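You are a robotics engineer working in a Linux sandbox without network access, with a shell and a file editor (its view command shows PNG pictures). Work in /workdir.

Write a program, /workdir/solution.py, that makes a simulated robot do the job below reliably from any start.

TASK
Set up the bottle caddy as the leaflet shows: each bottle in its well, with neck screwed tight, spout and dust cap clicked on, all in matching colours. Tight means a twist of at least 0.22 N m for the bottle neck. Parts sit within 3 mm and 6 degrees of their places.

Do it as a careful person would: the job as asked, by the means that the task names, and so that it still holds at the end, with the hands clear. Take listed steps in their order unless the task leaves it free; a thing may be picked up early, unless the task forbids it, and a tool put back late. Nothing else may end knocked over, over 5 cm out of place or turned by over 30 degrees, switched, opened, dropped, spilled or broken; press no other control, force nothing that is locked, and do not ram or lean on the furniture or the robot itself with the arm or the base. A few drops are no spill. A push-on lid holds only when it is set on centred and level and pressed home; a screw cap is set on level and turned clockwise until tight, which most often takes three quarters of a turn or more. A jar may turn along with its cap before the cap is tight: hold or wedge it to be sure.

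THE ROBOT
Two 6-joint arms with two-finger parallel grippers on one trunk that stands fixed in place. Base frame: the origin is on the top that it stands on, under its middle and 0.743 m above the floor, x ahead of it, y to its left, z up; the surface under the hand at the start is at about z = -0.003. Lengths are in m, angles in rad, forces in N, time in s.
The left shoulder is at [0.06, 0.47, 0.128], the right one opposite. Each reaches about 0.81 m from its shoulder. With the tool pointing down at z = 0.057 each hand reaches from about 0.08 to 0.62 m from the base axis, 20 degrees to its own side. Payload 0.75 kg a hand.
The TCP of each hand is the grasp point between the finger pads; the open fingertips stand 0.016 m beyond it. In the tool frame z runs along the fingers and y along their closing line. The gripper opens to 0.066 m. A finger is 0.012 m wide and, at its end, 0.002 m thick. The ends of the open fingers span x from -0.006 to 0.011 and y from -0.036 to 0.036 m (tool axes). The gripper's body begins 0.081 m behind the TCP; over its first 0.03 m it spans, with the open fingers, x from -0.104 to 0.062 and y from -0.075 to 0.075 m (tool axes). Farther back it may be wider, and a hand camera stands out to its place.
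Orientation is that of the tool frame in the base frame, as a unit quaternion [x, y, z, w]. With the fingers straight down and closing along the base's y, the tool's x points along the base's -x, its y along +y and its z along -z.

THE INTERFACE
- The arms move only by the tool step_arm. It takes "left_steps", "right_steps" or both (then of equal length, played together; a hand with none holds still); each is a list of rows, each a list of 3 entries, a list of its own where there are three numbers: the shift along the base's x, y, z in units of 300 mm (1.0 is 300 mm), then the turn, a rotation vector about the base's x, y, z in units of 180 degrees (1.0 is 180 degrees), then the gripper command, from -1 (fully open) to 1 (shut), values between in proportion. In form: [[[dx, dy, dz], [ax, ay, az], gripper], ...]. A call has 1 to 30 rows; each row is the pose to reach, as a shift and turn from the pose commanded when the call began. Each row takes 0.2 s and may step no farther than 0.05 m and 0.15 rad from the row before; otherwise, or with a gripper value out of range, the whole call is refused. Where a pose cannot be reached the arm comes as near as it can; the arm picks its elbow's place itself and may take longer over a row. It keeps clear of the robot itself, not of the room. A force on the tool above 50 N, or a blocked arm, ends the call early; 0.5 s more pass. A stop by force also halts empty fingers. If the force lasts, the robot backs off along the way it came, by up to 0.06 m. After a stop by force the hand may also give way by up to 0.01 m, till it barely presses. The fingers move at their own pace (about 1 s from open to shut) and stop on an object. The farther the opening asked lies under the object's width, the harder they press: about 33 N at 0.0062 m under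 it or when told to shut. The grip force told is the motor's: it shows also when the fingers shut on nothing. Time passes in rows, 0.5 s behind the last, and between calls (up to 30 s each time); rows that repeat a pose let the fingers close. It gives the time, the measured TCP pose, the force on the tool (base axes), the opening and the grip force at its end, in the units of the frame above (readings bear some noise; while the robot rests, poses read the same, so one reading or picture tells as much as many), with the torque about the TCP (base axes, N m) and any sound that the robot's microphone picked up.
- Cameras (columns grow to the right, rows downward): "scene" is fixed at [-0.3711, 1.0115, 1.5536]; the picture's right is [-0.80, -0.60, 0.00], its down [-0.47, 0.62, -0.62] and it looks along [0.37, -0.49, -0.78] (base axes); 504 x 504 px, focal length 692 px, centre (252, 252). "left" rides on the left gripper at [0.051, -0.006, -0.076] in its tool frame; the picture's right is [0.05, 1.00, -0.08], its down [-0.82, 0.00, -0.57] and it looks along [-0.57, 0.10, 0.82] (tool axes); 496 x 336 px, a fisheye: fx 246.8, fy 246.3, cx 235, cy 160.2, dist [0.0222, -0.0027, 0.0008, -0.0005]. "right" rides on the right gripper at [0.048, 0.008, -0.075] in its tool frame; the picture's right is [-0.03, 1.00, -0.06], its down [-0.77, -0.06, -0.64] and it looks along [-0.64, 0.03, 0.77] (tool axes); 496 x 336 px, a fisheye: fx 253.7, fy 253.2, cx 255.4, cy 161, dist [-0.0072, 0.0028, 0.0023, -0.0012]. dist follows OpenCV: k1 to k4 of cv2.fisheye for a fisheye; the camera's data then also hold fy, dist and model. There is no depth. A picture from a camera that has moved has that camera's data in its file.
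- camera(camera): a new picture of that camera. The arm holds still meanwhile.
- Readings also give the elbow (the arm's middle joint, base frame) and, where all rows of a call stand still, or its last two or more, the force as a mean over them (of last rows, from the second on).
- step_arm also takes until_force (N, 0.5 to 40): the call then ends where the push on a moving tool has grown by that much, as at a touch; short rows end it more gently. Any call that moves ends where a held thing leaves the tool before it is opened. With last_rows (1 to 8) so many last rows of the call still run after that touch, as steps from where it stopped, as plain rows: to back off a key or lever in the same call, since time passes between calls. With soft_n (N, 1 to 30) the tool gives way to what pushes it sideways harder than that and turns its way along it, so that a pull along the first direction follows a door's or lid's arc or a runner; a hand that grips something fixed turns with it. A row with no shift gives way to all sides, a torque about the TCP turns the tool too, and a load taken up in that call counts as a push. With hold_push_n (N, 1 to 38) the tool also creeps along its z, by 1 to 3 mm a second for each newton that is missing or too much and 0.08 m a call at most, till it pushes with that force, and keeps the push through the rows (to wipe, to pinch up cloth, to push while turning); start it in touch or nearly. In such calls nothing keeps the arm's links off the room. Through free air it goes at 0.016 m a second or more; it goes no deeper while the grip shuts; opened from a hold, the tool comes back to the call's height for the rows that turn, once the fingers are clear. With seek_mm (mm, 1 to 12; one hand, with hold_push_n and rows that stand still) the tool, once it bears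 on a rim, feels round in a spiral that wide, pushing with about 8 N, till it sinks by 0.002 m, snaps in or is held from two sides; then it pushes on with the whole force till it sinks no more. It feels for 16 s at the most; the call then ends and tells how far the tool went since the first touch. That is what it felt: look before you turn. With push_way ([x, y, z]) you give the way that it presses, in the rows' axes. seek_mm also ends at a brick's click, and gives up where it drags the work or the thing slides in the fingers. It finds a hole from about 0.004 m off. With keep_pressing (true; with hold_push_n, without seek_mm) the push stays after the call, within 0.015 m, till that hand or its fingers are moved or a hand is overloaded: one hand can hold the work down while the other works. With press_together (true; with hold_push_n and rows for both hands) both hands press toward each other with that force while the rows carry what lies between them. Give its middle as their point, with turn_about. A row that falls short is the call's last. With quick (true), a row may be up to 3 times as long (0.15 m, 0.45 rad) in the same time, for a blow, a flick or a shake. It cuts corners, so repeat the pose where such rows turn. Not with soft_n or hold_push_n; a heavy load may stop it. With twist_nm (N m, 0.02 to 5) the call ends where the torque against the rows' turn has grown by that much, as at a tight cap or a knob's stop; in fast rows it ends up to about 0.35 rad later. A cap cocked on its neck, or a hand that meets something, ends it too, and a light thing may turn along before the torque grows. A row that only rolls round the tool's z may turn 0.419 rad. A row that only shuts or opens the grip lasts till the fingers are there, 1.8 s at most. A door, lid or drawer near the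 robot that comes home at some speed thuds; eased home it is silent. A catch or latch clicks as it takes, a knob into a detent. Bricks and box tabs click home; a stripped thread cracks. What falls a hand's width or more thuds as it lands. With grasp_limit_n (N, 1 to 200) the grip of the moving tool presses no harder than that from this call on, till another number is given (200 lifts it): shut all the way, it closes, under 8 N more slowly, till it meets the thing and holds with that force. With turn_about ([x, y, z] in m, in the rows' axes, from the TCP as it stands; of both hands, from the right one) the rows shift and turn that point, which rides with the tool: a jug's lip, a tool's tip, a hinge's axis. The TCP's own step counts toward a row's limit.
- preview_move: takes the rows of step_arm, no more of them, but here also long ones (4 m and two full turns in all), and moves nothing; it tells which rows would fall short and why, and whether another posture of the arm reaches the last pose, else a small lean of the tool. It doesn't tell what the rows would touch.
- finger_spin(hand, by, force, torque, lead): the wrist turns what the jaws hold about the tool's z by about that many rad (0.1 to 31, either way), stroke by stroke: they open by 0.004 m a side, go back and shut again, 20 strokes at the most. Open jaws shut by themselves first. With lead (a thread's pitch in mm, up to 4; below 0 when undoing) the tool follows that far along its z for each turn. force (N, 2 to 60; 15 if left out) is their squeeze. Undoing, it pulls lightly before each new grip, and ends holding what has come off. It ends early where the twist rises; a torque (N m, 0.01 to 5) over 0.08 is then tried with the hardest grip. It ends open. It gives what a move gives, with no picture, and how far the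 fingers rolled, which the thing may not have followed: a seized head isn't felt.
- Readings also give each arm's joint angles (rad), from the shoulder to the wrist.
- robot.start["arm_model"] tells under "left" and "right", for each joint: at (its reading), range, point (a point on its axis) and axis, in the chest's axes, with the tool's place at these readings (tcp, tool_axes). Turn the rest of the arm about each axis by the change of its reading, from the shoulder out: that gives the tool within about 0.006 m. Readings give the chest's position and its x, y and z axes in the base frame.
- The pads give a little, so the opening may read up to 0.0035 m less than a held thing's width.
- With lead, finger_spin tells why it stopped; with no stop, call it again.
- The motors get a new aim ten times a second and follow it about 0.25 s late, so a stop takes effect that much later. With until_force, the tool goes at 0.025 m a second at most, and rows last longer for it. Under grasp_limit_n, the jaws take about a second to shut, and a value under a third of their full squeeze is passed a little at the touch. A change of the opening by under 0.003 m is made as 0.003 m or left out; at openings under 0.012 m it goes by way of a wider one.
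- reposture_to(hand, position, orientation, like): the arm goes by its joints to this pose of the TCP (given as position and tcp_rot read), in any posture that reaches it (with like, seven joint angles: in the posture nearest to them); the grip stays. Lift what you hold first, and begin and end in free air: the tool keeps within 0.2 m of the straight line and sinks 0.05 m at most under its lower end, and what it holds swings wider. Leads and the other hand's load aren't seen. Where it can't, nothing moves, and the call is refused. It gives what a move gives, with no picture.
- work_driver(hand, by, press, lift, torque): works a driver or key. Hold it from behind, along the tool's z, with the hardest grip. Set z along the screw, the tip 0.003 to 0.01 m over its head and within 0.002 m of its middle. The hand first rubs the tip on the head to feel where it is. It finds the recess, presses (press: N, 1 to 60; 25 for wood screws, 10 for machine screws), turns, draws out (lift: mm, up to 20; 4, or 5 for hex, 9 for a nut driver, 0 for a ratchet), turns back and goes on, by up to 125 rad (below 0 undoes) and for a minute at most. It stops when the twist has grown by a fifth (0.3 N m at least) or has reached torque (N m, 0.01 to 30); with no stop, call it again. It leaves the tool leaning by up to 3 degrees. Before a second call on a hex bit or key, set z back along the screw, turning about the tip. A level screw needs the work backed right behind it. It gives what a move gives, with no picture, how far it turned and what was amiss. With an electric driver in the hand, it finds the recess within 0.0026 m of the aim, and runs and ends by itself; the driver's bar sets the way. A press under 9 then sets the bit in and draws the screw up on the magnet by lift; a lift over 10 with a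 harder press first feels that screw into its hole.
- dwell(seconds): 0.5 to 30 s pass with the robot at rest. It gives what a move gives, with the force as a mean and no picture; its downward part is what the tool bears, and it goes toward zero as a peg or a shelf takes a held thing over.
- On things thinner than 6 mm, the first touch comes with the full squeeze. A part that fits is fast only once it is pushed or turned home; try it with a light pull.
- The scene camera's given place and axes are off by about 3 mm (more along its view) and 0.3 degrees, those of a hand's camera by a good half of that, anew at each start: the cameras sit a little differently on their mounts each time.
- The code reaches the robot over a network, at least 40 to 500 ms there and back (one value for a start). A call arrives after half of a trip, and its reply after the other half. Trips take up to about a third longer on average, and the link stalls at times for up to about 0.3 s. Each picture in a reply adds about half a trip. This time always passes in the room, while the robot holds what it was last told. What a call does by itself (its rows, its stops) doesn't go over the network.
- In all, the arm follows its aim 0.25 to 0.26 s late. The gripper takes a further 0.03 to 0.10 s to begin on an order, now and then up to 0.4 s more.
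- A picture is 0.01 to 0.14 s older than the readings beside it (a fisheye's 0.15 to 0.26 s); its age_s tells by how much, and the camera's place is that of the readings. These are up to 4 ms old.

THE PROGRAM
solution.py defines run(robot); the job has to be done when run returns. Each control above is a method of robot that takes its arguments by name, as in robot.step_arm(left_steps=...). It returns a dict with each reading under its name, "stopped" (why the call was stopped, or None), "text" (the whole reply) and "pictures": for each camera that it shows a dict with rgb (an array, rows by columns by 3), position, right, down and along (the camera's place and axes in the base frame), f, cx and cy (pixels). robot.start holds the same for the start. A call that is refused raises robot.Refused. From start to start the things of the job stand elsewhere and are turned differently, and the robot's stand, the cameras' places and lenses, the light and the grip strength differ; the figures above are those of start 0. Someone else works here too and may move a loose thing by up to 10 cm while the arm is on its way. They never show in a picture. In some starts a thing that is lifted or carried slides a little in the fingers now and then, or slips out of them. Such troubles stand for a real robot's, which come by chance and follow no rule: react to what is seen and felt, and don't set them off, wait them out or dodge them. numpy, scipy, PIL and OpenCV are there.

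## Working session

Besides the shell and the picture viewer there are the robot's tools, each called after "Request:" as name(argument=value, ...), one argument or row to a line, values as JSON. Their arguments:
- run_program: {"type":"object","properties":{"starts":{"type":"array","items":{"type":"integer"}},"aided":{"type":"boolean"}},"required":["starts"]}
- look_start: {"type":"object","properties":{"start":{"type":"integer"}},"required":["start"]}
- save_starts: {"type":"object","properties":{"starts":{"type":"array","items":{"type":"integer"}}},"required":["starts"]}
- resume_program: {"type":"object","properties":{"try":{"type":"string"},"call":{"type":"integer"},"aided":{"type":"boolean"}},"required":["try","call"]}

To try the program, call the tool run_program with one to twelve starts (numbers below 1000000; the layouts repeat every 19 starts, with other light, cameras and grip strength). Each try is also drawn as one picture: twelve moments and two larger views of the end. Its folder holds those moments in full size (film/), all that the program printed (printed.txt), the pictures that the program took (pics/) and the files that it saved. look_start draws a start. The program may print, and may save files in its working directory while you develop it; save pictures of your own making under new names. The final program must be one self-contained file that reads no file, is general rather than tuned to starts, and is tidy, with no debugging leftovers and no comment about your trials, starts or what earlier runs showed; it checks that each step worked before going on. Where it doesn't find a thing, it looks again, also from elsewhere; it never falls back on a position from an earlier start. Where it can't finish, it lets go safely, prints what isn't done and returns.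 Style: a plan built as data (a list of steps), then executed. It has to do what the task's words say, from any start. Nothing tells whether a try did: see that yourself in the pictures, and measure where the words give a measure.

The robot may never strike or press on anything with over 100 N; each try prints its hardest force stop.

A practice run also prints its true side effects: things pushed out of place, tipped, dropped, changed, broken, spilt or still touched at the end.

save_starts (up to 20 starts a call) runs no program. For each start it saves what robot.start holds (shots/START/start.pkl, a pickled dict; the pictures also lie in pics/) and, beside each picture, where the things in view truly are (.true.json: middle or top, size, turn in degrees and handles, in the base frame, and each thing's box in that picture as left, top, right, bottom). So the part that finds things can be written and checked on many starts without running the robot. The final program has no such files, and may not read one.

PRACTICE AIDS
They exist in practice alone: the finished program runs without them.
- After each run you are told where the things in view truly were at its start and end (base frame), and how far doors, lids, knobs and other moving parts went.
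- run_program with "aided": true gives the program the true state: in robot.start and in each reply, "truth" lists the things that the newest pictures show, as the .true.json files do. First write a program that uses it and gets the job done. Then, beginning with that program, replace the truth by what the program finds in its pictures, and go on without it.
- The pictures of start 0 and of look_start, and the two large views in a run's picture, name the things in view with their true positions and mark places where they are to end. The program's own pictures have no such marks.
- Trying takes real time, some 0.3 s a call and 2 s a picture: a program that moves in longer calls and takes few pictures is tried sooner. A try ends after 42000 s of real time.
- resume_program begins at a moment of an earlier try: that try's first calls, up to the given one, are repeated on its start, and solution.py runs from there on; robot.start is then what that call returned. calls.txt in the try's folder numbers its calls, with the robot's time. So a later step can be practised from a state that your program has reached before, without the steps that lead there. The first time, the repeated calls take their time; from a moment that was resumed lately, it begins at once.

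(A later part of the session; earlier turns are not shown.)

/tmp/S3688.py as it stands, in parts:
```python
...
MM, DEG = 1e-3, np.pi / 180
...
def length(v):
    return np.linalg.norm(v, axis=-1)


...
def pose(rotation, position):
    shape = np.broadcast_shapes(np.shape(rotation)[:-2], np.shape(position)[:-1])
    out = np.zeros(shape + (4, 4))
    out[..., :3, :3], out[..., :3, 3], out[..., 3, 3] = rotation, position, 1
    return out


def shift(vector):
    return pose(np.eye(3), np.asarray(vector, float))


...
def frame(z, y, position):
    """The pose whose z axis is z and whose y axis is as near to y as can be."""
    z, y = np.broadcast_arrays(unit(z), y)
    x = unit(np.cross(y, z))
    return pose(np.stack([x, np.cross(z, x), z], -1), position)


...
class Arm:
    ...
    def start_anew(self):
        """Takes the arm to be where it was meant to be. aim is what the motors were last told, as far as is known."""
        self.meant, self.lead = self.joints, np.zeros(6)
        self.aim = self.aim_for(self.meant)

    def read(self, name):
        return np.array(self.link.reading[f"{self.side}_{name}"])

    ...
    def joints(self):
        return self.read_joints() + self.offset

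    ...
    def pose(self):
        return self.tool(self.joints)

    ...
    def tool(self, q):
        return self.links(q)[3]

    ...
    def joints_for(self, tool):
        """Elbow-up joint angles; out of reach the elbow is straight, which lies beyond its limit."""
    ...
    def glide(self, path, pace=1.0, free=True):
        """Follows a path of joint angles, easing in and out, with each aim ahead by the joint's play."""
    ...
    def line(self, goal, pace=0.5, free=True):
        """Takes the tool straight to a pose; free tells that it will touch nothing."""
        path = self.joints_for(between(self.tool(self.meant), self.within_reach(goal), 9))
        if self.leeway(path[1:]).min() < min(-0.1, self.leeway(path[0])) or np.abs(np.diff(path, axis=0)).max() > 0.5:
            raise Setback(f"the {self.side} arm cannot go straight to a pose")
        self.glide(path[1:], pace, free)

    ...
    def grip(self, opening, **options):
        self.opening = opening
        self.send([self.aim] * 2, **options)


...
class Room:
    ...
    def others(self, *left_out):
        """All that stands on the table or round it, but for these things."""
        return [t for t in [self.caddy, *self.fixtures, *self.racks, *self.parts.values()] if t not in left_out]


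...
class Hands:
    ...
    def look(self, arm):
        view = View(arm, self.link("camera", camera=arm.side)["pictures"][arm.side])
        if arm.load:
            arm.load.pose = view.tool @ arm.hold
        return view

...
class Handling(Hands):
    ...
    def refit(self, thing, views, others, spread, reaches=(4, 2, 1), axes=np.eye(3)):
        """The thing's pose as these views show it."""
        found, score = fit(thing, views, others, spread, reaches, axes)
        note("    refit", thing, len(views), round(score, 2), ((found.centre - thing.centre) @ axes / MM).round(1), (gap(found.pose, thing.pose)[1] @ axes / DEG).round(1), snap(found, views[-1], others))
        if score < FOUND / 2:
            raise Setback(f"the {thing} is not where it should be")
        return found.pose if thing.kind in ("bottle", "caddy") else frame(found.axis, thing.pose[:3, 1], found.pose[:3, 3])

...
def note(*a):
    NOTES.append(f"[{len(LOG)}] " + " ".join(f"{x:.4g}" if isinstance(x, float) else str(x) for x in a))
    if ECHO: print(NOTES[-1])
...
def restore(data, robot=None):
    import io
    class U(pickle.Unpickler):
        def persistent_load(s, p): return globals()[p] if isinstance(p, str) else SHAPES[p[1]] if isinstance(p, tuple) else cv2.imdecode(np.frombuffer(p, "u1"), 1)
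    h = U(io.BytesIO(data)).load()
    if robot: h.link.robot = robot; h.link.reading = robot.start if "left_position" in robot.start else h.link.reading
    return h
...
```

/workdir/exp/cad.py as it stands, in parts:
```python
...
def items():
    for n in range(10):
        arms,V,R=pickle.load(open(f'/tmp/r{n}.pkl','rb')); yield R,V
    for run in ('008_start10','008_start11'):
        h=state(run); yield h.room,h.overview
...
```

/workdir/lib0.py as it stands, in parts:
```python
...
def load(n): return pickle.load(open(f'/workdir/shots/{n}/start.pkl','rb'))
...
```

```bash
cd /workdir && awk '/STEP green neck/,0' runs/013_start4/notes.txt | grep -v glide | cut -c1-230 | head -150
```

```text
[206] STEP green neck
[206]     choice green neck [inf, 3.5]
[209]     refit green neck 1 0.8 [ 0.1  2.  -3.7] [ 0.   0.  -0.1] #44
[211]     refit green neck 1 0.76 [0.4 0.6 1.7] [ 0.  -0.   2.5] #45
[212]         settle 0 [ 0.   0.3 -0.9]
[213]     refit green neck 2 0.72 [-0.3 -0.9  1.3] [ 0.   0.  -2.3] #46
[215]         settle 1 [ 0.5  0.3 -1. ]
[216]     refit green neck 2 0.59 [ 0.  -0.2  0.5] [ 0.   0.  -1.3] #47
[217]     took green neck 50.2 51.94 32.8
[219]     refit green neck 1 0.56 [ 0.5 -0.2 -0. ] [ 0.2 -1.7 -0.1] #48
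[219]     choice green neck [2.3]
[223]     refit green neck 1 0.62 [ 0.2 -0.2 -0.2] [ 0.1 -0.6 -0.1] #49
[223]     refit green bottle 1 0.8 [-2.  -0.   2.5] [ 0.  -0.   0.7] #50
[228]         settle 3 [ 1.8 -0.3  0.2]
[229]     refit green neck 1 0.66 [-0. -0.  0.] [ 0.1  0.1 -0. ] #51
[229]     refit green bottle 2 0.86 [-1.9 -0.1  2.5] [-0.  -0.1  0.7] #52
[234]         settle 3 [-1.   0.3  1.2]
[235]     refit green bottle 1 0.87 [-1.6 -0.3  2.7] [-0.  -0.   0.7] #53
[235] False
[236]       lower 5 [ 1.2 -0.7  4.1] [ 5.7 11.7  1.2]
[237]       lower 0 [ 1.3 -0.5 -0.3] [ 6.7 11.4  1.2]
[237]     in -0.2788
[241]     refit green neck 1 0.7 [-0.1 -0.8  3.3] [ 1.2 -0.2  0.1] #54
[245]     refit green neck 1 0.74 [ 0.9 -0.7 -2.5] [0. 0. 4.] #55
[247]     refit green neck 1 0.71 [-0.3 -0.3 -0.7] [-0.   0.   3.2] #56
[249]         settle 1 [ 0.6 -0.  -0.5]
[250]     refit green neck 2 0.71 [ 0.2 -0.   0.3] [ 0.   0.  -1.1] #57
[251]         settle 0 [ 0.3  0.1 -0.9]
[252]     refit green neck 2 0.62 [ 0.1 -0.   0.4] [-0.   0.  -1.4] #58
[253]    robot: finger_spin ['fingers rolled: 9.076', 'strokes: 4']
[253]     spun (array([ 0.0027,  0.0003, -0.0011]), array([ 0.0134,  0.0092, -0.7098]))
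[255]     refit green neck 1 0.72 [ 0.5  0.4 -6.2] [ 0.2  0.3 -0.2] #59
[255] checkpoint 255
[255] STEP orange neck
[255]     choice orange neck [inf, 4.8]
[260]     refit orange neck 1 0.66 [1.5 1.2 1.8] [-0. -0.  0.] #60
[262]     refit orange neck 1 0.79 [-1.6 -1.4 -0.9] [-0.  -0.   2.3] #61
[263]         settle 0 [ 0.  -0.2 -1. ]
[264]     refit orange neck 2 0.77 [0.4 0.3 0.5] [-0.  -0.  -2.4] #62
[265]         settle 0 [ 0.5  0.2 -0.8]
[266]     refit orange neck 2 0.71 [0.5 0.2 0.3] [0.  0.  0.8] #63
[267]     took orange neck 51.2 51.94 32.8
[269]     refit orange neck 1 0.64 [ 1.1 -0.2 -0.3] [ 0.  1. -0.] #64
[269]     choice orange neck [3.0]
[273]     refit orange neck 1 0.51 [-0.1 -0.   0.1] [ 0.1 -0.3 -0. ] #65
[273]     refit orange bottle 1 0.44 [-1.4 -1.2  0.6] [0.  0.  0.3] #66
[278]         settle 3 [-0.2  0.4  1.3]
[279]     refit orange neck 1 0.58 [ 0.1  0.  -0.2] [ 0. -1. -0.] #67
[279]     refit orange bottle 2 0.5 [-1.4 -0.2  0.8] [-0.  -0.   0.8] #68
[282]         settle 2 [-0.7 -0.4  0.1]
[283]     refit orange bottle 1 0.82 [-1.1 -0.4  2.1] [-0.  -0.   0.5] #69
[283] False
[284]       lower 10 [ 0.3 -0.3  8.1] [1.1 2.1 2.3]
[285]       lower 5 [-0.6 -0.4  4.5] [-0.3  0.4  2. ]
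[286]       lower 0 [ 0.3 -0.1  2.2] [-0.1 -0.8  5.5]
[286]     in 2.247
[290]     refit orange neck 1 0.69 [ 0.4 -0.4  5.6] [ 0.4  0.1 -0.2] #70
[294]     refit orange neck 1 0.78 [ 0.8 -1.  -3.4] [-0.  0.  1.] #71
[296]     refit orange neck 1 0.77 [-0.3  0.2 -0.3] [-0.  -0.  -0.5] #72
[301]         settle 3 [0.6 0.8 0.5]
[302]     refit orange neck 2 0.76 [ 0.1 -0.1  0.2] [-0.   0.   2.3] #73
[306]         settle 3 [ 0.5 -0.2  0. ]
[307]     refit orange neck 2 0.66 [0.2 0.1 0.3] [-0.   0.   0.2] #74
[308]    robot: finger_spin ['fingers rolled: 2.356', 'strokes: 4']
[308]     spun (array([0.0013, 0.0012, 0.0015]), array([ 0.0091,  0.0018, -1.7864]))
[308] SETBACK the left arm cannot go straight to a pose
[308] STEP red neck
[308]     choice red neck [inf, 2.6]
[313]     refit red neck 1 0.77 [-0.9  0.8 -2.1] [ 0.   0.  -2.6] #75
[315]     refit red neck 1 0.67 [-0.9  0.4 -0.3] [0.  0.  0.1] #76
[320]         settle 3 [-0.3 -0.8 -0.5]
[321]     refit red neck 2 0.64 [ 0.2 -0.   1.1] [0. 0. 1.] #77
[322]         settle 0 [ 0.1 -0.1 -1. ]
[323]     refit red neck 2 0.55 [0.1 0.2 0.4] [-0.   0.  -5.1] #78
[324]     took red neck 50.7 51.94 33.3
[326]     refit red neck 1 0.47 [ 1.2 -0.5 -1. ] [ 0.1 -1.1 -0. ] #79
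[326]     choice red neck [1.1]
[329]     refit red neck 1 0.58 [ 0.4  0.1 -1. ] [ 0.1 -1.1 -0. ] #80
[329]     refit red bottle 1 0.89 [-0.8 -0.5  1.6] [ 0.  -0.   0.4] #81
[331]         settle 1 [-0.2  0.2 -0.6]
[332]     refit red neck 1 0.64 [ 0.1  0.  -0.1] [ 0.2 -0.2 -0. ] #82
[332]     refit red bottle 2 0.93 [-0.7 -0.4  1.8] [ 0.  -0.   0.3] #83
[335]         settle 2 [-0.3  0.1  1.5]
[336]     refit red bottle 1 0.89 [-0.5 -0.6  2.1] [ 0.  -0.   0.1] #84
[336] False
[337]       lower 5 [0.2 0.3 6. ] [0.2 0.7 3.5]
[338]       lower 0 [0.3 0.  1. ] [ 1.1 -0.1  4.4]
[338]     in 0.9808
[342]     refit red neck 1 0.68 [ 0.3 -0.6  3. ] [ 1.2 -0.2 -0. ] #85
[344]     refit red neck 1 0.7 [-0.3  0.1 -0.4] [-0.  -0.   0.9] #86
[346]     refit red neck 1 0.68 [ 0.6 -0.2 -0.3] [-0.   0.   0.5] #87
[349]         settle 2 [-0.8  0.4  0.2]
[350]     refit red neck 2 0.65 [-0.2 -0.3  0.9] [-0.  -0.   1.3] #88
[352]         settle 1 [-0.4  0.6  1.1]
[353]     refit red neck 2 0.61 [-0.2 -0.2  0.7] [ 0.   0.  -1.2] #89
[354]    robot: finger_spin ['fingers rolled: 6.44', 'strokes: 5']
[354]     spun (array([-0.0003,  0.0006,  0.0018]), array([-0.0035,  0.0121, -2.7689]))
[356]     refit red neck 1 0.7 [ 0.2  0.1 -4.4] [-1.  -0.1  0.1] #90
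[356] checkpoint 356
[356] STEP yellow neck
[356]     choice yellow neck [128.3, 1.7]
[360]     refit yellow neck 1 0.76 [-0.7  0.5  0.8] [-0. -0. -0.] #91
[362]     refit yellow neck 1 0.61 [0.3 0.6 1.4] [-0.   0.  -0.9] #92
[365]         settle 2 [0.3 0.6 0.7]
[366]     refit yellow neck 2 0.63 [-0.1 -0.   0.5] [-0.  0.  1.] #93
[369]         settle 2 [0.3 0.7 0.9]
[370]     refit yellow neck 2 0.58 [0.  0.1 0.5] [-0.   0.  -0.9] #94
[371]     took yellow neck 50.2 51.94 33.0
[373]     refit yellow neck 1 0.59 [ 0.8  0.  -2.2] [ 0.1 -1.9 -0. ] #95
[373]     choice yellow neck [0.5]
[377]     refit yellow neck 1 0.56 [-0.7 -0.2  1.8] [-0.2  1.3  0. ] #96
[377]     refit yellow bottle 1 0.85 [ 0.2 -1.3  1.6] [ 0.  -0.   0.8] #97
[378]         settle 0 [0.1 0.1 0.4]
[379]     refit yellow neck 1 0.53 [-0.3 -0.   0.2] [-0.1  0.2  0. ] #98
[379]     refit yellow bottle 2 0.92 [ 0.1 -1.1  1.9] [ 0.  -0.   0.9] #99
[380]         settle 0 [ 0.6 -0.1  1.1]
[381]     refit yellow bottle 1 0.89 [ 0.2 -1.2  2. ] [ 0.  -0.   0.9] #100
[381] False
[382]       lower 5 [-0. -0.  6.] [0.6 0.4 2.9]
[383]       lower 0 [-0.  -0.3  0.1] [-0.1 -0.7  2.3]
[383]     in 0.06118
[387]     refit yellow neck 1 0.68 [0.3 0.7 3.5] [ 0.9  0.  -0. ] #101
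[390]     refit yellow neck 1 0.7 [ 0.1 -0.6 -0.3] [-0.  0.  1.] #102
[392]     refit yellow neck 1 0.64 [ 0.  -0.1 -0. ] [-0.   0.   1.1] #103
[396]         settle 3 [-0.4  0.4  0.3]
[397]     refit yellow neck 2 0.67 [-0.   0.   0.2] [-0.   0.   0.5] #104
[398]         settle 0 [-0.1  0.5 -0.8]
[399]     refit yellow neck 2 0.64 [-0.   0.3  0.6] [-0.  -0.  -0.4] #105
[400]    robot: finger_spin ['fingers rolled: 5.725', 'strokes: 8']
[400]     spun (array([0.0038, 0.0052, 0.008 ]), array([-0.0065, -0.002 , -0.6301]))
[402]     refit yellow neck 1 0.76 [-0.3 -0.5 -3.2] [-1.4  0.4  0.3] #106
[402] checkpoint 402
[402] STEP green spout
[402]     choice green spout [inf, 5.4]
[405]     refit green spout 1 0.81 [ 0.6  0.1 -0.7] [ 0.9  0.2 -0.1] #107
[407]     refit green spout 1 0.78 [0.2 0.2 0.3] [ 0.3  0.  -0.1] #108
[412]         settle 3 [-0.2 -0.6  0.7]
[413]     refit green spout 2 0.75 [ 0.2 -0.3  0.7] [-0.3 -0.3 -0.3] #109
[414]    robot: step_arm ["right hand out of reach, approached as far as the arm can: row 2 (row 2: the arm would meet the robot's body; short by 0.004 m and 0.0 rad)"]
[415]    robot: step_arm ["right hand out of reach, approached as far as the arm can: row 1 (row 1: the arm would meet the robot's body; short by 0.006 m and 0.017 rad)"]
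[416]    robot: step_arm ["right hand out of reach, approached as far as the arm can: row 1 (row 1: the arm would meet the robot's body; short by 0.006 m and 0.017 rad)"]
[417]    robot: step_arm ["right hand out of reach, approached as far as the arm can: row 1 (row 1: the arm would meet the robot's body; short by 0.005 m and 0.017 rad)"]
[418]    robot: step_arm ["right hand out of reach, approached as far as the arm can: row 1 (row 1: the arm would meet the robot's body; short by 0.005 m and 0.017 rad)"]
[418]         settle 3 [ -0.6   5.  -10.5]
[419]     refit green spout 2 0.73 [ 0.1  0.2 -0.1] [ 0.2 -0.   0.1] #110
[422]    robot: step_arm ["right hand out of reach, approached as far as the arm can: row 1 (row 1: the arm would meet the robot's body; short by 0.003 m and 0.0 rad)"]
[423]    robot: step_arm ["right hand out of reach, approached as far as the arm can: row 1 (row 1: the arm would meet the robot's body; short by 0.004 m and 0.017 rad)"]
[424]    robot: step_arm ["right hand out of reach, approached as far as the arm can: row 1 (row 1: the arm would meet the robot's body; short by 0.004 m and 0.017 rad)"]
[424]         settle 3 [  0.1   4.  -10.1]
[425]     took green spout 24.7 25.54 33.3
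```

View /workdir/runs/013_start4/film.png

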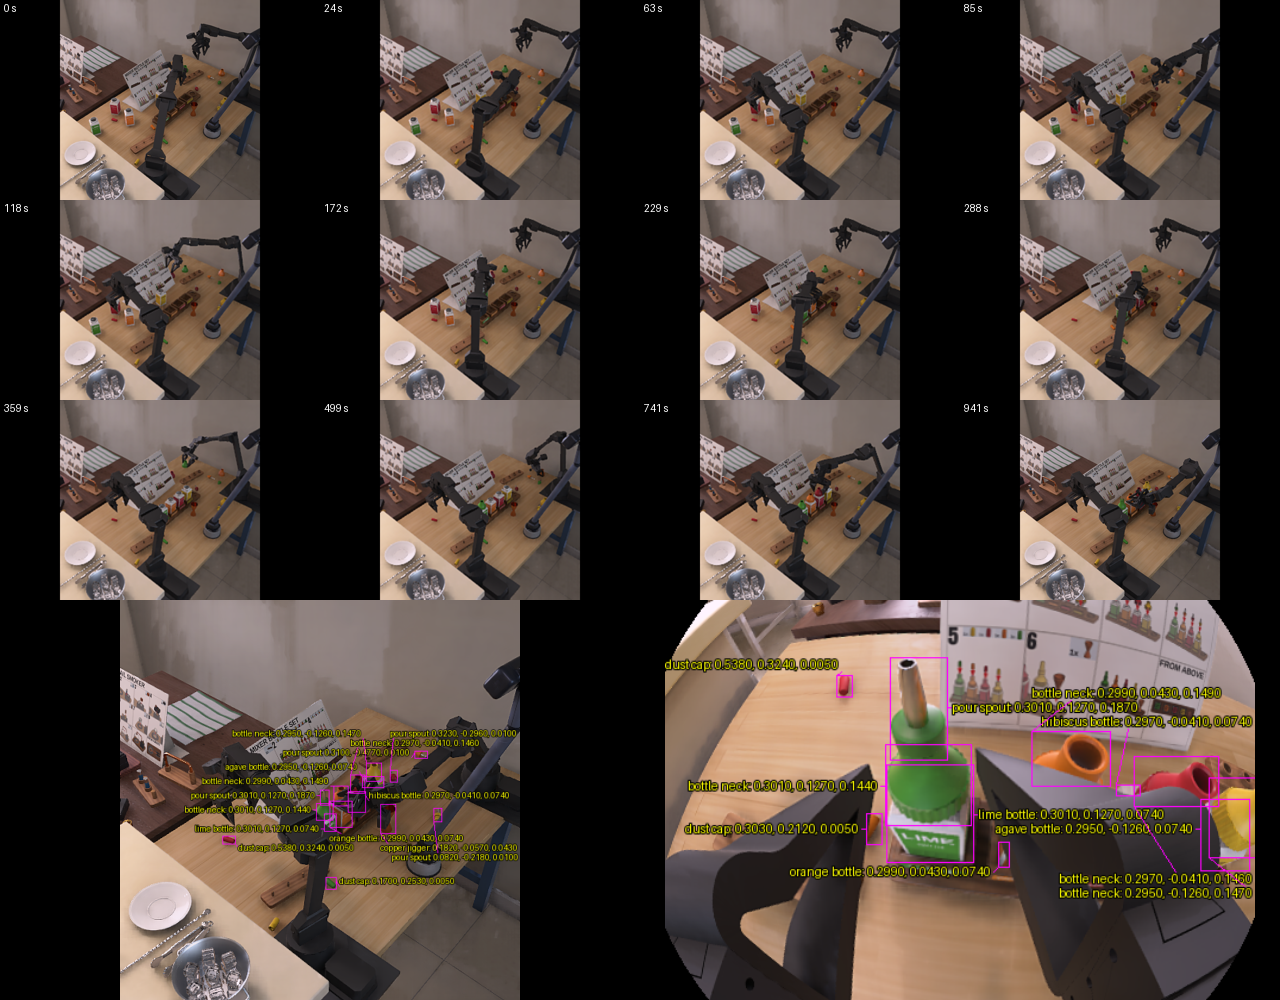

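```bash
cd /workdir && awk '/STEP green neck/,/STEP orange neck/' runs/013_start10/notes.txt | cut -c1-200 | head -70; grep -n "^ *25[0-4]" runs/013_start4/calls.txt | cut -c1-150; cat sub.py build.py
```

```text
[211] STEP green neck
[211]     choice green neck [inf, 5.9]
[212]         glide 20 [0.4 0.3 1.3] [ 2.1  2.8 -7.3 -1.5  6.2 -1.5]
[213]         glide 19 [-0.4 -0.6  2.9] [ -4.  -10.6  -3.9   3.6   4.4  -9.9]
[214]     refit green neck 1 0.67 [ 0.5 -0.4 -1. ] [ 0.  -0.  -0.9] #44
[215]         glide 8 [-0.2 -0.9  0.8] [-3.  -2.  -0.7  1.3  4.5  0.3]
[216]     refit green neck 1 0.77 [ 0.1 -0.6  1. ] [ 0.  -0.   5.3] #45
[217]         glide 6 [-0.2 -0.1  1.9] [ 0.3 -5.9 -1.6  3.   7.3 -8.6]
[217]         settle 0 [ 0.2  0.1 -1.9]
[218]     refit green neck 2 0.74 [-0.2  0.4  0.6] [ 0.  -0.  11.1] #46
[219]         glide 5 [0.  1.2 1.6] [ 6.5 -1.5 -4.5  3.7 10.6 -1.6]
[223]         settle 3 [-0.1 -0.9 -0.9]
[224]     refit green neck 2 0.66 [0.  0.3 0.3] [ 0.  -0.  -2.7] #47
[225]     took green neck 50 51.21 32.4
[226]         glide 6 [ 0.5 -0.3  0.5] [-4.5 -3.3 -0.9  1.7 -2.  -4.5]
[227]     refit green neck 1 0.69 [ 0.3 -0.   0.4] [ 0.1  0.  -0.1] #48
[227]     choice green neck [4.3]
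[229]         glide 32 [-0.2  0.8  3.8] [ -0.    9.5 -29.1   2.1  14.5   0.2]
[230]         glide 4 [-0.1  0.5  5.9] [ -0.2 -10.6   6.    2.9  -9.1  -4.4]
[231]     refit green neck 1 0.63 [-0.1  0.   0.1] [ 0. -0. -0.] #49
[231]     refit green bottle 1 0.61 [-0.7  1.  -1.8] [-0.  -0.   1.4] #50
[232]         glide 4 [ 1.   0.8 -3.7] [ -1.7  12.5 -12.5   3.3   3.2  -6.2]
[236]         settle 3 [-0.4 -0.2  4. ]
[237]     refit green neck 1 0.68 [ 0.2 -0.  -0.4] [-0.  -1.5  0. ] #51
[237]     refit green bottle 2 0.78 [-1.8 -0.7  1.6] [-0.1 -0.1  0. ] #52
[238]         glide 3 [ 1.3  1.5 -5.1] [ -1.    7.8   3.1   1.1 -12.7  -2.6]
[242]         settle 3 [ 1.7 -0.3 -1.4]
[243]     refit green bottle 1 0.66 [-1.3 -0.2  0.9] [-0.  -0.1  0.6] #53
[243] False
[244]         glide 2 [-0.7  1.2 -3. ] [  3.   -1.7  14.   -4.2 -14.8   6.4]
[244]       lower 10 [-2.4 -2.6  5.7] [ 6.8 13.9  3.9]
[245]         glide 3 [-2.7 -0.4  4.1] [ 2.5 -9.4  4.8  3.1  4.2 -0.6]
[245]       lower 5 [-3.8 -2.9  8.3] [ -4.7 -12.5  -1.6]
[246]         glide 3 [-2.6 -0.1  6.2] [ 2.6 -6.4 -7.2  2.3 11.  -0.3]
[246]       lower 0 [-3.1 -1.3  5.8] [-3.1 -7.   0.3]
[246]     in 5.766
[249]         glide 6 [ 0.4 -0.3 -5.4] [ -0.8  14.5 -14.8  -0.8  16.3  -0.4]
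[250]     refit green neck 1 0.55 [3.6 6.2 2.3] [0.1 0.5 0. ] #54
[251]         glide 22 [-1.2  0.2  1.6] [ 2.4 -2.  -3.4 -1.3  6.8  5. ]
[252]         glide 16 [0.6 0.4 1.8] [ 0.7 -2.7 -2.5  2.   1.3  4.8]
[253]     refit green neck 1 0.53 [0.6 0.6 0.3] [-0.  -0.  -1.3] #55
[254]         glide 2 [0.9 0.4 1.2] [ 1.7 -1.6 -2.1  1.5  0.1  0.5]
[255]     refit green neck 1 0.56 [ 0.1 -0.3  0.3] [-0.  -0.  -0.1] #56
[256]         glide 6 [ 1.3  0.7 -0.8] [ 2.5  4.1 -2.8  2.3  2.7  1.1]
[258]         settle 2 [-0.2 -0.   1. ]
[259]     refit green neck 2 0.51 [-0.2  0.1 -0.5] [-0.  -0.  -0.9] #57
[260]         glide 5 [0.4 0.6 0.4] [ 0.8  0.9 -2.4  1.9  4.3  0.2]
[260]         settle 0 [-0.4 -0.6 -0.4]
[261]     refit green neck 2 0.44 [-0.1  0.   0.5] [-0.  -0.   1.2] #58
[262]    robot: finger_spin ['fingers rolled: 14.137', 'strokes: 4']
[262]     spun (array([-0.0026, -0.0033,  0.0013]), array([ 0.0014, -0.0037,  1.5572]))
[263]         glide 6 [-1.7  2.1 -3.6] [-0.2 -1.2 13.8  1.1 -3.4 -0.7]
[264]     refit green neck 1 0.17 [ 1.  -1.   3.7] [-1.5  0.4  0. ] #59
[264] checkpoint 264
[264] STEP orange neck
250:250 401.4 s camera
251:251 403.3 s step_arm
252:252 403.4 s camera
253:253 473.6 s finger_spin
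254:254 475.7 s step_arm
import glob
def sub(p,a,b):
    p=p if '.' in p else glob.glob(f'/workdir/src/{p}*')[0]
    s=open(p).read(); assert s.count(a)==1,(p,s.count(a),a[:60]); open(p,'w').write(s.replace(a,b))
def cut(p,a,z,b):
    "replace from a up to (not including) z"
    p=p if '.' in p else glob.glob(f'/workdir/src/{p}*')[0]
    s=open(p).read(); assert s.count(a)==1,(p,s.count(a),a[:60]); i=s.index(a); j=s.index(z,i+1) if z else len(s); open(p,'w').write(s[:i]+b+s[j:])
"""build.py [experiment.py] -> development solution.py ; build.py final -> clean solution.py"""
import sys, glob, re
def source(): return "\n\n".join(open(f).read() for f in sorted(glob.glob('/workdir/src/*.py')))
def dev(exp=None): 
    s=source()
    if 'def run(' not in s: s+="\ndef run(robot): pass\n"
    return s+("\n\n"+open(exp).read() if exp else "")+open('/workdir/dev_tail.py').read()
if __name__=='__main__':
    if sys.argv[1:]==['final']: s="".join(l for l in source().splitlines(True) if not re.match(r'\s*note\(',l))
    else: s=dev(*sys.argv[1:])
    compile(s,'solution.py','exec'); open('/workdir/solution.py','w').write(s); print(len(s.splitlines()),'lines')
```

```bash
cd /workdir && cat > exp/e8.py <<'E'
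def tr(h, arm):
    r = h.link("camera", camera=arm.side); p = arm.pose[:3, 3]
    return [(t["name"][-8:], (np.array(t["centre"]) * 1e3).round(1).tolist(), {k: v for k, v in t.items() if k in ("turn", "yaw", "tilt", "turn_deg", "yaw_deg", "tilt_deg")}) for t in r.get("truth", []) if length(np.array(t["centre"])[:2] - p[:2]) < 0.03 or "caddy" in t["name"]]
def experiment(robot):
    h = restore(open('/workdir/runs/013_start4/state_255.pkl', 'rb').read(), robot); arm = h.arms[0]; h.link("dwell", seconds=0.5); arm.start_anew()
    q0 = arm.meant.copy(); p0 = arm.pose[:3, 3]; note(q0, tr(h, arm)); note(h.link.reading.get("truth"))
    def show(tag): note(tag, "q6 %.2f lag %.0f" % (arm.joints[5], (arm.meant - arm.joints)[5] * 1e3), ((arm.pose[:3, 3] - p0) / MM).round(1), "F", arm.read("force"), "M", arm.read("moment"), "w %.1f" % (arm.width / MM), arm.read("grasp_force"))
    z = 0
    def at(roll, z): q = arm.joints_for(shift(Z * z) @ arm.tool(q0)); q[5] = roll; return q
    for stroke in range(4):
        arm.grip(0.064); arm.glide([at(-2.0, z)], free=False); show("open")
        arm.grip(0.0, grasp_limit_n=200); show("shut")
        for roll in np.arange(-1.6, 2.01, 0.4):
            z -= 0.4 * 4 * MM / 2 / np.pi
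            arm.glide([at(roll, z)], free=False); show("roll")
        note(tr(h, arm))
    arm.grip(0.064); show("open"); note(tr(h, arm))
E
python3 build.py exp/e8.py
```

```text
1461 lines
```

Request:
resume_program(
  try="013_start4",
  call=251,
  aided=true,
)

```text
start 4: the program ran to its end; ended at 459 s after 23 calls; force stops 0; side effects: pb lime neck is still touched; pb lime neck was turned back after it was tightened; picture: runs/014_start4/film.png
truly, at the start (base frame, m): lime bottle middle [0.549, 0.468, 0.054], turned 155.0 degrees; orange bottle middle [0.447, 0.275, 0.054], turned 54.0 degrees; hibiscus bottle middle [0.589, 0.264, 0.054], turned -151.0 degrees; agave bottle middle [0.419, -0.002, 0.054], turned -9.0 degrees; copper jigger middle [0.182, -0.057, 0.043], turned 99.0 degrees; bottle neck middle [0.527, -0.433, 0.022], turned -64.0 degrees; pour spout middle [0.228, -0.474, 0.009], turned 11.0 degrees; dust cap middle [0.17, 0.253, 0.005], turned 85.0 degrees; bottle neck middle [0.275, -0.58, 0.022], turned -72.0 degrees; pour spout middle [0.31, -0.477, 0.01], turned -15.0 degrees; dust cap middle [0.303, 0.212, 0.005], turned 75.0 degrees; bottle neck middle [0.558, -0.301, 0.022], turned -5.0 degrees; pour spout middle [0.323, -0.296, 0.01], turned 157.0 degrees; dust cap middle [0.538, 0.324, 0.005], turned 110.0 degrees; bottle neck middle [0.078, -0.284, 0.022], turned 168.0 degrees; pour spout middle [0.082, -0.218, 0.01], turned 177.0 degrees
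truly, at the end (base frame, m): lime bottle middle [0.31, 0.128, 0.078], turned 89.0 degrees; orange bottle middle [0.305, 0.044, 0.076], turned -91.0 degrees; hibiscus bottle middle [0.303, -0.039, 0.076], turned 179.0 degrees; agave bottle middle [0.302, -0.125, 0.076], turned -1.0 degrees; copper jigger middle [0.182, -0.057, 0.043], turned 99.0 degrees; bottle neck middle [0.321, 0.128, 0.152], turned 138.0 degrees; pour spout middle [0.228, -0.474, 0.009], turned 11.0 degrees; dust cap middle [0.17, 0.253, 0.005], turned 85.0 degrees; bottle neck middle [0.275, -0.58, 0.022], turned -72.0 degrees; pour spout middle [0.31, -0.477, 0.01], turned -15.0 degrees; dust cap middle [0.303, 0.212, 0.005], turned 75.0 degrees; bottle neck middle [0.558, -0.301, 0.022], turned -5.0 degrees; pour spout middle [0.323, -0.296, 0.01], turned 157.0 degrees; dust cap middle [0.538, 0.324, 0.005], turned 110.0 degrees; bottle neck middle [0.078, -0.284, 0.022], turned 168.0 degrees; pour spout middle [0.082, -0.218, 0.01], turned 177.0 degrees
"solution.py", line 1456, in run
    try: _run(Recorder(robot))
         ~~~~^^^^^^^^^^^^^^^^^
  File "solution.py", line 1401, in experiment
    arm.glide([at(roll, z)], free=False); show("roll")
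    ~~~~~~~~~^^^^^^^^^^^^^^^^^^^^^^^^^^^
  File "solution.py", line 502, in glide
    self.send([*aims, aims[-1]])
    ~~~~~~~~~^^^^^^^^^^^^^^^^^^^
  File "solution.py", line 478, in send
    raise Setback(f"the {self.side} arm stopped: {reply['stopped']}")
<run_path>.Setback: the left arm stopped: stopped in row 8 (left hand): the held thing left the tool; the commanded pose is now the measured one
```

```bash
cd /workdir && grep -v glide runs/014_start4/notes.txt | cut -c1-420 | head -50
```

```text
[2] [-0.9688  0.2263  1.5498 -0.0023  1.3655  1.9367] [('e bottle', [300.0, 127.0, 74.0], {'yaw': 89.0, 'tilt': 0}), ('tle neck', [300.0, 127.0, 151.0], {'yaw': -51.0, 'tilt': 0})]
[2] [{'name': 'lime bottle', 'centre': [0.3, 0.127, 0.074], 'size': [0.052, 0.052, 0.115], 'yaw': 89.0, 'tilt': 0, 'foot_top_z': [0.016, 0.131]}, {'name': 'orange bottle', 'centre': [0.299, 0.043, 0.074], 'size': [0.052, 0.052, 0.115], 'yaw': -91.0, 'tilt': 0, 'foot_top_z': [0.016, 0.131]}, {'name': 'hibiscus bottle', 'centre': [0.297, -0.041, 0.074], 'size': [0.052, 0.052, 0.115], 'yaw': 179.0, 'tilt': 0, 'foot_top_
[5] open q6 -2.02 lag 15 [ -0.4   1.6 -10.1] F [ 0.2  1.  -1.7] M [-0.08  0.    0.  ] w 65.0 0.0
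[6] shut q6 -2.02 lag 17 [ 0.2  0.9 -9.4] F [ 0.9 -0.5 -0.2] M [-0.13  0.01  0.02] w 49.9 32.8
[7] roll q6 -1.62 lag 25 [ 1.   1.4 -9.4] F [ 3.1 -1.8  0.6] M [0.13 0.21 0.11] w 49.9 32.9
[8] roll q6 -1.22 lag 20 [ 0.4  1.  -9.6] F [ 3.8 -5.5  4.6] M [0.22 0.18 0.17] w 49.4 31.4
[9] roll q6 -0.81 lag 11 [ 0.4  2.  -9.5] F [-0.3  1.4 -0.4] M [-0.13 -0.01  0.06] w 49.4 31.2
[10] roll q6 -0.41 lag 14 [ 1.1  3.3 -9.4] F [-1.7  4.4 -0.1] M [ 0.04 -0.3   0.17] w 49.4 31.1
[11] roll q6 -0.02 lag 16 [ 2.1  4.1 -9. ] F [-0.2  1.   0.5] M [ 0.15 -0.19  0.19] w 49.4 31.0
[12] roll q6 0.32 lag 75 [ 2.9  5.3 -9.1] F [-3.7  5.9  3.8] M [ 0.22 -0.39  0.76] w 49.4 30.8
[13] roll q6 0.81 lag -7 [ 3.3  4.8 -9.7] F [-2.5  5.9  0.5] M [-0.14 -0.39  0.05] w 49.4 31.6
[14] roll q6 1.18 lag 22 [ 4.5  4.5 -9.9] F [0.2 1.7 1.1] M [ 0.03 -0.28  0.23] w 49.4 31.3
[15] roll q6 1.58 lag 25 [ 5.4  3.4 -9.6] F [1.6 1.  1.3] M [-0.36 -0.43  0.26] w 49.7 31.0
[16] roll q6 1.94 lag 59 [ 6.   3.1 -9.4] F [ 1.1 -0.8  0.7] M [-0.03 -0.31  0.58] w 49.4 31.6
[17] [('e bottle', [301.0, 128.0, 74.0], {'yaw': 87.0, 'tilt': 0}), ('tle neck', [301.0, 129.0, 148.0], {'yaw': 92.0, 'tilt': 0})]
[20] open q6 -2.00 lag -0 [ -5.5  -3.4 -11.7] F [-1.6 -0.6  2.5] M [-0.3  -0.15 -0.1 ] w 63.7 0.1
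[21] shut q6 -2.01 lag 6 [ -7.6  -6.5 -10.8] F [ 1.7 -7.8  3.4] M [ 0.    0.09 -0.04] w 41.6 32.4
[22] roll q6 -1.63 lag 27 [ -7.9  -5.  -10.8] F [ 0.  -5.6  9.1] M [0.42 0.23 0.07] w 40.8 30.0
[23]    robot: step_arm ['stopped in row 8 (left hand): the held thing left the tool; the commanded pose is now the measured one']
[23] Traceback (most recent call last):
  File "solution.py", line 1456, in run
    try: _run(Recorder(robot))
         ~~~~^^^^^^^^^^^^^^^^^
  File "solution.py", line 1401, in experiment
    ~~~~~~~~~^^^^^^^^^^^^^^^^^^^^^^^^^^^
    self.send([*aims, aims[-1]])
    ~~~~~~~~~^^^^^^^^^^^^^^^^^^^
  File "solution.py", line 478, in send
    raise Setback(f"the {self.side} arm stopped: {reply['stopped']}")
<run_path>.Setback: the left arm stopped: stopped in row 8 (left hand): the held thing left the tool; the commanded pose is now the measured one

[23] real 104.9 cpu 0.1628
```

```bash
cd /workdir && cat > exp/lg.py <<'E'
import sys,pickle,numpy as np
np.set_printoptions(precision=4,suppress=True,linewidth=220)
start,L=pickle.load(open(f'/workdir/runs/{sys.argv[1]}/log.pkl','rb')); s=sys.argv[2]
for i,(n,k,o,t) in enumerate(L):
    if int(sys.argv[3])<=i+1<=int(sys.argv[4]) and not isinstance(o,str) and s+'_position' in o:
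        r=k.get(s+'_steps'); print(i+1,n,'%.1f'%o['clock'],(np.array(o[s+'_position'])*1e3).round(1),np.delete(o[s+'_joint angles'],2),o[s+'_force'], r and (len(r),(np.array(r[-1][0])*300).round(1),(np.array(r[-1][1])*180).round(1)))
E
./py exp/lg.py 014_start4 left 1 8;  ./py exp/lg.py 013_start4 left 245 254; ./py exp/lg.py 014_start4 left 16 23
```

```text
1 dwell 404.4 [299.4 127.4 143.1] [ 0.962  0.232  1.553 -0.003  1.367 -1.901] [0.3, -0.9, 3.5] None
3 step_arm 405.7 [299.4 127.4 143.1] [ 0.962  0.232  1.553 -0.003  1.367 -1.901] [1.0, -0.2, 3.4] (2, array([0., 0., 0.]), array([0., 0., 0.]))
4 step_arm 411.3 [300.2 128.4 132.4] [0.956 0.234 1.588 0.003 1.323 0.826] [6.3, -7.0, 0.9] (25, array([ 0., -0., -0.]), array([ -1.5,   1.4, 156.4]))
5 step_arm 414.9 [299.1 129.2 133.2] [ 0.967  0.234  1.585 -0.016  1.332  2.051] [0.2, 1.0, -1.7] (15, array([ 0., -0., -0.]), array([-0.7,  0.6, 69.4]))
6 step_arm 416.3 [299.8 128.5 133.6] [ 0.967  0.232  1.585 -0.016  1.328  2.053] [0.9, -0.5, -0.2] (2, array([0., 0., 0.]), array([0., 0., 0.]))
7 step_arm 418.8 [300.6 129.  133.7] [ 0.962  0.232  1.585 -0.01   1.328  1.658] [3.1, -1.8, 0.6] (9, array([-0.1,  0.1, -1.3]), array([  0.3,  -0.2, -23.3]))
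8 step_arm 421.2 [300.  128.6 133.5] [ 0.96   0.229  1.59  -0.002  1.321  1.255] [3.8, -5.5, 4.6] (9, array([-0.4,  0.5, -1.3]), array([  0.3,  -0.1, -22.9]))
246 step_arm 398.2 [298.9 127.2 203.3] [ 0.963  0.209  1.384 -0.003  1.562 -1.901] [-0.7, -1.6, 3.6] (3, array([ 0.9,  2.4, -5.8]), array([0.5, 0.3, 0.1]))
248 step_arm 400.4 [299.2 127.4 168.3] [ 0.963  0.216  1.491 -0.003  1.445 -1.901] [0.7, 0.1, 3.6] (7, array([ -1.1,  -0.9, -36.2]), array([0. , 0. , 0.1]))
249 step_arm 401.3 [299.2 127.5 166.9] [ 0.963  0.216  1.492 -0.003  1.442 -1.901] [0.5, -0.6, 3.3] (1, array([ 0.6, -0.1, -0.8]), array([-0. , -0.1,  0. ]))
251 step_arm 403.3 [299.5 127.4 143. ] [ 0.962  0.232  1.553 -0.003  1.367 -1.901] [0.6, -0.5, 3.8] (6, array([  0.3,   0.4, -24.4]), array([0. , 0.1, 0. ]))
253 finger_spin 473.6 [302.2 128.  142. ] [ 0.96   0.248  1.534 -0.01   1.386 -2.613] [1.3, -0.4, -0.7] None
254 step_arm 475.7 [302.8 127.4 180.1] [ 0.96   0.232  1.428 -0.012  1.513 -2.618] [1.2, -1.4, -2.8] (7, array([-0.5, -0.7, 46.4]), array([-0.7, -0.5, -0.1]))
16 step_arm 440.7 [305.5 130.5 133.5] [ 0.948  0.244  1.567 -0.007  1.346 -1.906] [1.1, -0.8, 0.7] (9, array([ 0. , -0. , -0.6]), array([  0.1,   0. , -22.9]))
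18 step_arm 442.1 [300.1 128.1 133.3] [ 0.962  0.244  1.569 -0.007  1.347 -1.958] [0.8, -0.6, 1.4] (2, array([0., 0., 0.]), array([0., 0., 0.]))
19 step_arm 447.9 [299.5 129.2 128.5] [0.955 0.234 1.599 0.009 1.312 0.719] [2.0, -2.2, -0.3] (25, array([0., 0., 0.]), array([ -0.5,   0. , 154.6]))
20 step_arm 451.7 [294.  124.2 131.1] [ 0.981  0.23   1.595 -0.01   1.312  2.035] [-1.6, -0.6, 2.5] (16, array([0., 0., 0.]), array([-0.3,  0. , 74.9]))
21 step_arm 453.6 [292. 121. 132.] [ 0.986  0.23   1.592 -0.003  1.309  2.04 ] [1.7, -7.8, 3.4] (2, array([0., 0., 0.]), array([0., 0., 0.]))
22 step_arm 456.1 [291.4 122.4 132. ] [ 0.984  0.23   1.592 -0.003  1.316  1.662] [0.0, -5.6, 9.1] (9, array([ 0. , -0. , -0.6]), array([  0.1,   0. , -23.3]))
23 step_arm 458.5 [285.  118.4 133.8] [0.997 0.223 1.595 0.014 1.312 1.244] [-3.4, 1.0, -0.5] (9, array([ 0. , -0. , -0.6]), array([  0.1,   0. , -22.9]))
```

```bash
cd /workdir && cat > exp/e8.py <<'E'
def tr(h, arm):
    r = h.link("camera", camera=arm.side); p = arm.pose[:3, 3]
    return [(t["name"][-8:], (np.array(t["centre"]) * 1e3).round(1).tolist(), t["yaw"], t["tilt"]) for t in r.get("truth", []) if length(np.array(t["centre"])[:2] - p[:2]) < 0.03 or "caddy" in t["name"]]
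def experiment(robot):
    h = restore(open('/workdir/runs/013_start4/state_255.pkl', 'rb').read(), robot); arm = h.arms[0]; arm.start_anew()
    T = shift(-arm.footing) @ arm.tool(arm.aim)
    r = h.link("reposture_to", hand=arm.side, position=T[:3, 3].tolist(), orientation=Rotation.from_matrix(T[:3, :3]).as_quat().tolist(), like=arm.read("joint angles").tolist())
    note(r["text"])
    q0 = arm.meant.copy(); p0 = arm.tool(q0)[:3, 3]
    def show(tag): note(tag, "q6 %.2f lag" % (arm.joints[5]), ((arm.meant - arm.joints) * 1e3).round(), ((arm.pose[:3, 3] - p0) / MM).round(1), "F", arm.read("force"), "M", arm.read("moment"), "w %.1f" % (arm.width / MM), arm.read("grasp_force"))
    def at(roll, z): q = arm.joints_for(shift(Z * z) @ arm.tool(q0)); q[5] = roll; return q
    show("synced")
    for roll in (0, -2.5, 2.5, 0): arm.glide([at(roll, 0)], free=False); show("air")
    part = h.room.parts["neck", "green"]; part.pose = h.refit(part, [h.look(arm)], h.room.others(part), [3, 3, 9, .1, .1, 3, 0], (9, 5, 2, 1))
    G = frame(-Z, arm.pose[:3, 1], part.pose[:3, 3] + Z * 0.020); p0 = G[:3, 3]
    arm.line(G, free=False); show("down"); q0 = arm.meant.copy(); z = 0
    for stroke in range(4):
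        arm.grip(0.064); arm.glide([at(-2.0, z)], free=False); show("open")
        arm.grip(0.0, grasp_limit_n=200); show("shut")
        for roll in np.arange(-1.6, 2.01, 0.4):
            z -= 0.4 * 4 * MM / 2 / np.pi
            arm.glide([at(roll, z)], free=False); show("roll")
        note(tr(h, arm))
    arm.grip(0.064); show("open"); note(tr(h, arm))
E
python3 build.py exp/e8.py
```

```text
1468 lines
```

Request:
resume_program(
  try="013_start4",
  call=246,
  aided=true,
)

```text
start 4: the program ran to its end; ended at 534 s after 51 calls; force stops 0; side effects: pb lime neck is still touched; picture: runs/015_start4/film.png
truly, at the start (base frame, m): lime bottle middle [0.549, 0.468, 0.054], turned 155.0 degrees; orange bottle middle [0.447, 0.275, 0.054], turned 54.0 degrees; hibiscus bottle middle [0.589, 0.264, 0.054], turned -151.0 degrees; agave bottle middle [0.419, -0.002, 0.054], turned -9.0 degrees; copper jigger middle [0.182, -0.057, 0.043], turned 99.0 degrees; bottle neck middle [0.527, -0.433, 0.022], turned -64.0 degrees; pour spout middle [0.228, -0.474, 0.009], turned 11.0 degrees; dust cap middle [0.17, 0.253, 0.005], turned 85.0 degrees; bottle neck middle [0.275, -0.58, 0.022], turned -72.0 degrees; pour spout middle [0.31, -0.477, 0.01], turned -15.0 degrees; dust cap middle [0.303, 0.212, 0.005], turned 75.0 degrees; bottle neck middle [0.558, -0.301, 0.022], turned -5.0 degrees; pour spout middle [0.323, -0.296, 0.01], turned 157.0 degrees; dust cap middle [0.538, 0.324, 0.005], turned 110.0 degrees; bottle neck middle [0.078, -0.284, 0.022], turned 168.0 degrees; pour spout middle [0.082, -0.218, 0.01], turned 177.0 degrees
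truly, at the end (base frame, m): lime bottle middle [0.304, 0.121, 0.075], turned 88.0 degrees; orange bottle middle [0.301, 0.04, 0.074], turned -92.0 degrees; hibiscus bottle middle [0.298, -0.044, 0.074], turned 178.0 degrees; agave bottle middle [0.296, -0.129, 0.074], turned -2.0 degrees; copper jigger middle [0.182, -0.057, 0.043], turned 99.0 degrees; bottle neck middle [0.304, 0.116, 0.145], turned 125.0 degrees; pour spout middle [0.228, -0.474, 0.009], turned 11.0 degrees; dust cap middle [0.17, 0.253, 0.005], turned 85.0 degrees; bottle neck middle [0.275, -0.58, 0.022], turned -72.0 degrees; pour spout middle [0.31, -0.477, 0.01], turned -15.0 degrees; dust cap middle [0.303, 0.212, 0.005], turned 75.0 degrees; bottle neck middle [0.558, -0.301, 0.022], turned -5.0 degrees; pour spout middle [0.323, -0.296, 0.01], turned 157.0 degrees; dust cap middle [0.538, 0.324, 0.005], turned 110.0 degrees; bottle neck middle [0.078, -0.284, 0.022], turned 168.0 degrees; pour spout middle [0.082, -0.218, 0.01], turned 177.0 degrees
"solution.py", line 1463, in run
    try: _run(Recorder(robot))
         ~~~~^^^^^^^^^^^^^^^^^
  File "solution.py", line 1408, in experiment
    arm.glide([at(roll, z)], free=False); show("roll")
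    ~~~~~~~~~^^^^^^^^^^^^^^^^^^^^^^^^^^^
  File "solution.py", line 502, in glide
    self.send([*aims, aims[-1]])
    ~~~~~~~~~^^^^^^^^^^^^^^^^^^^
  File "solution.py", line 478, in send
    raise Setback(f"the {self.side} arm stopped: {reply['stopped']}")
<run_path>.Setback: the left arm stopped: stopped in row 9 (left hand): the held thing left the tool; the commanded pose is now the measured one
```

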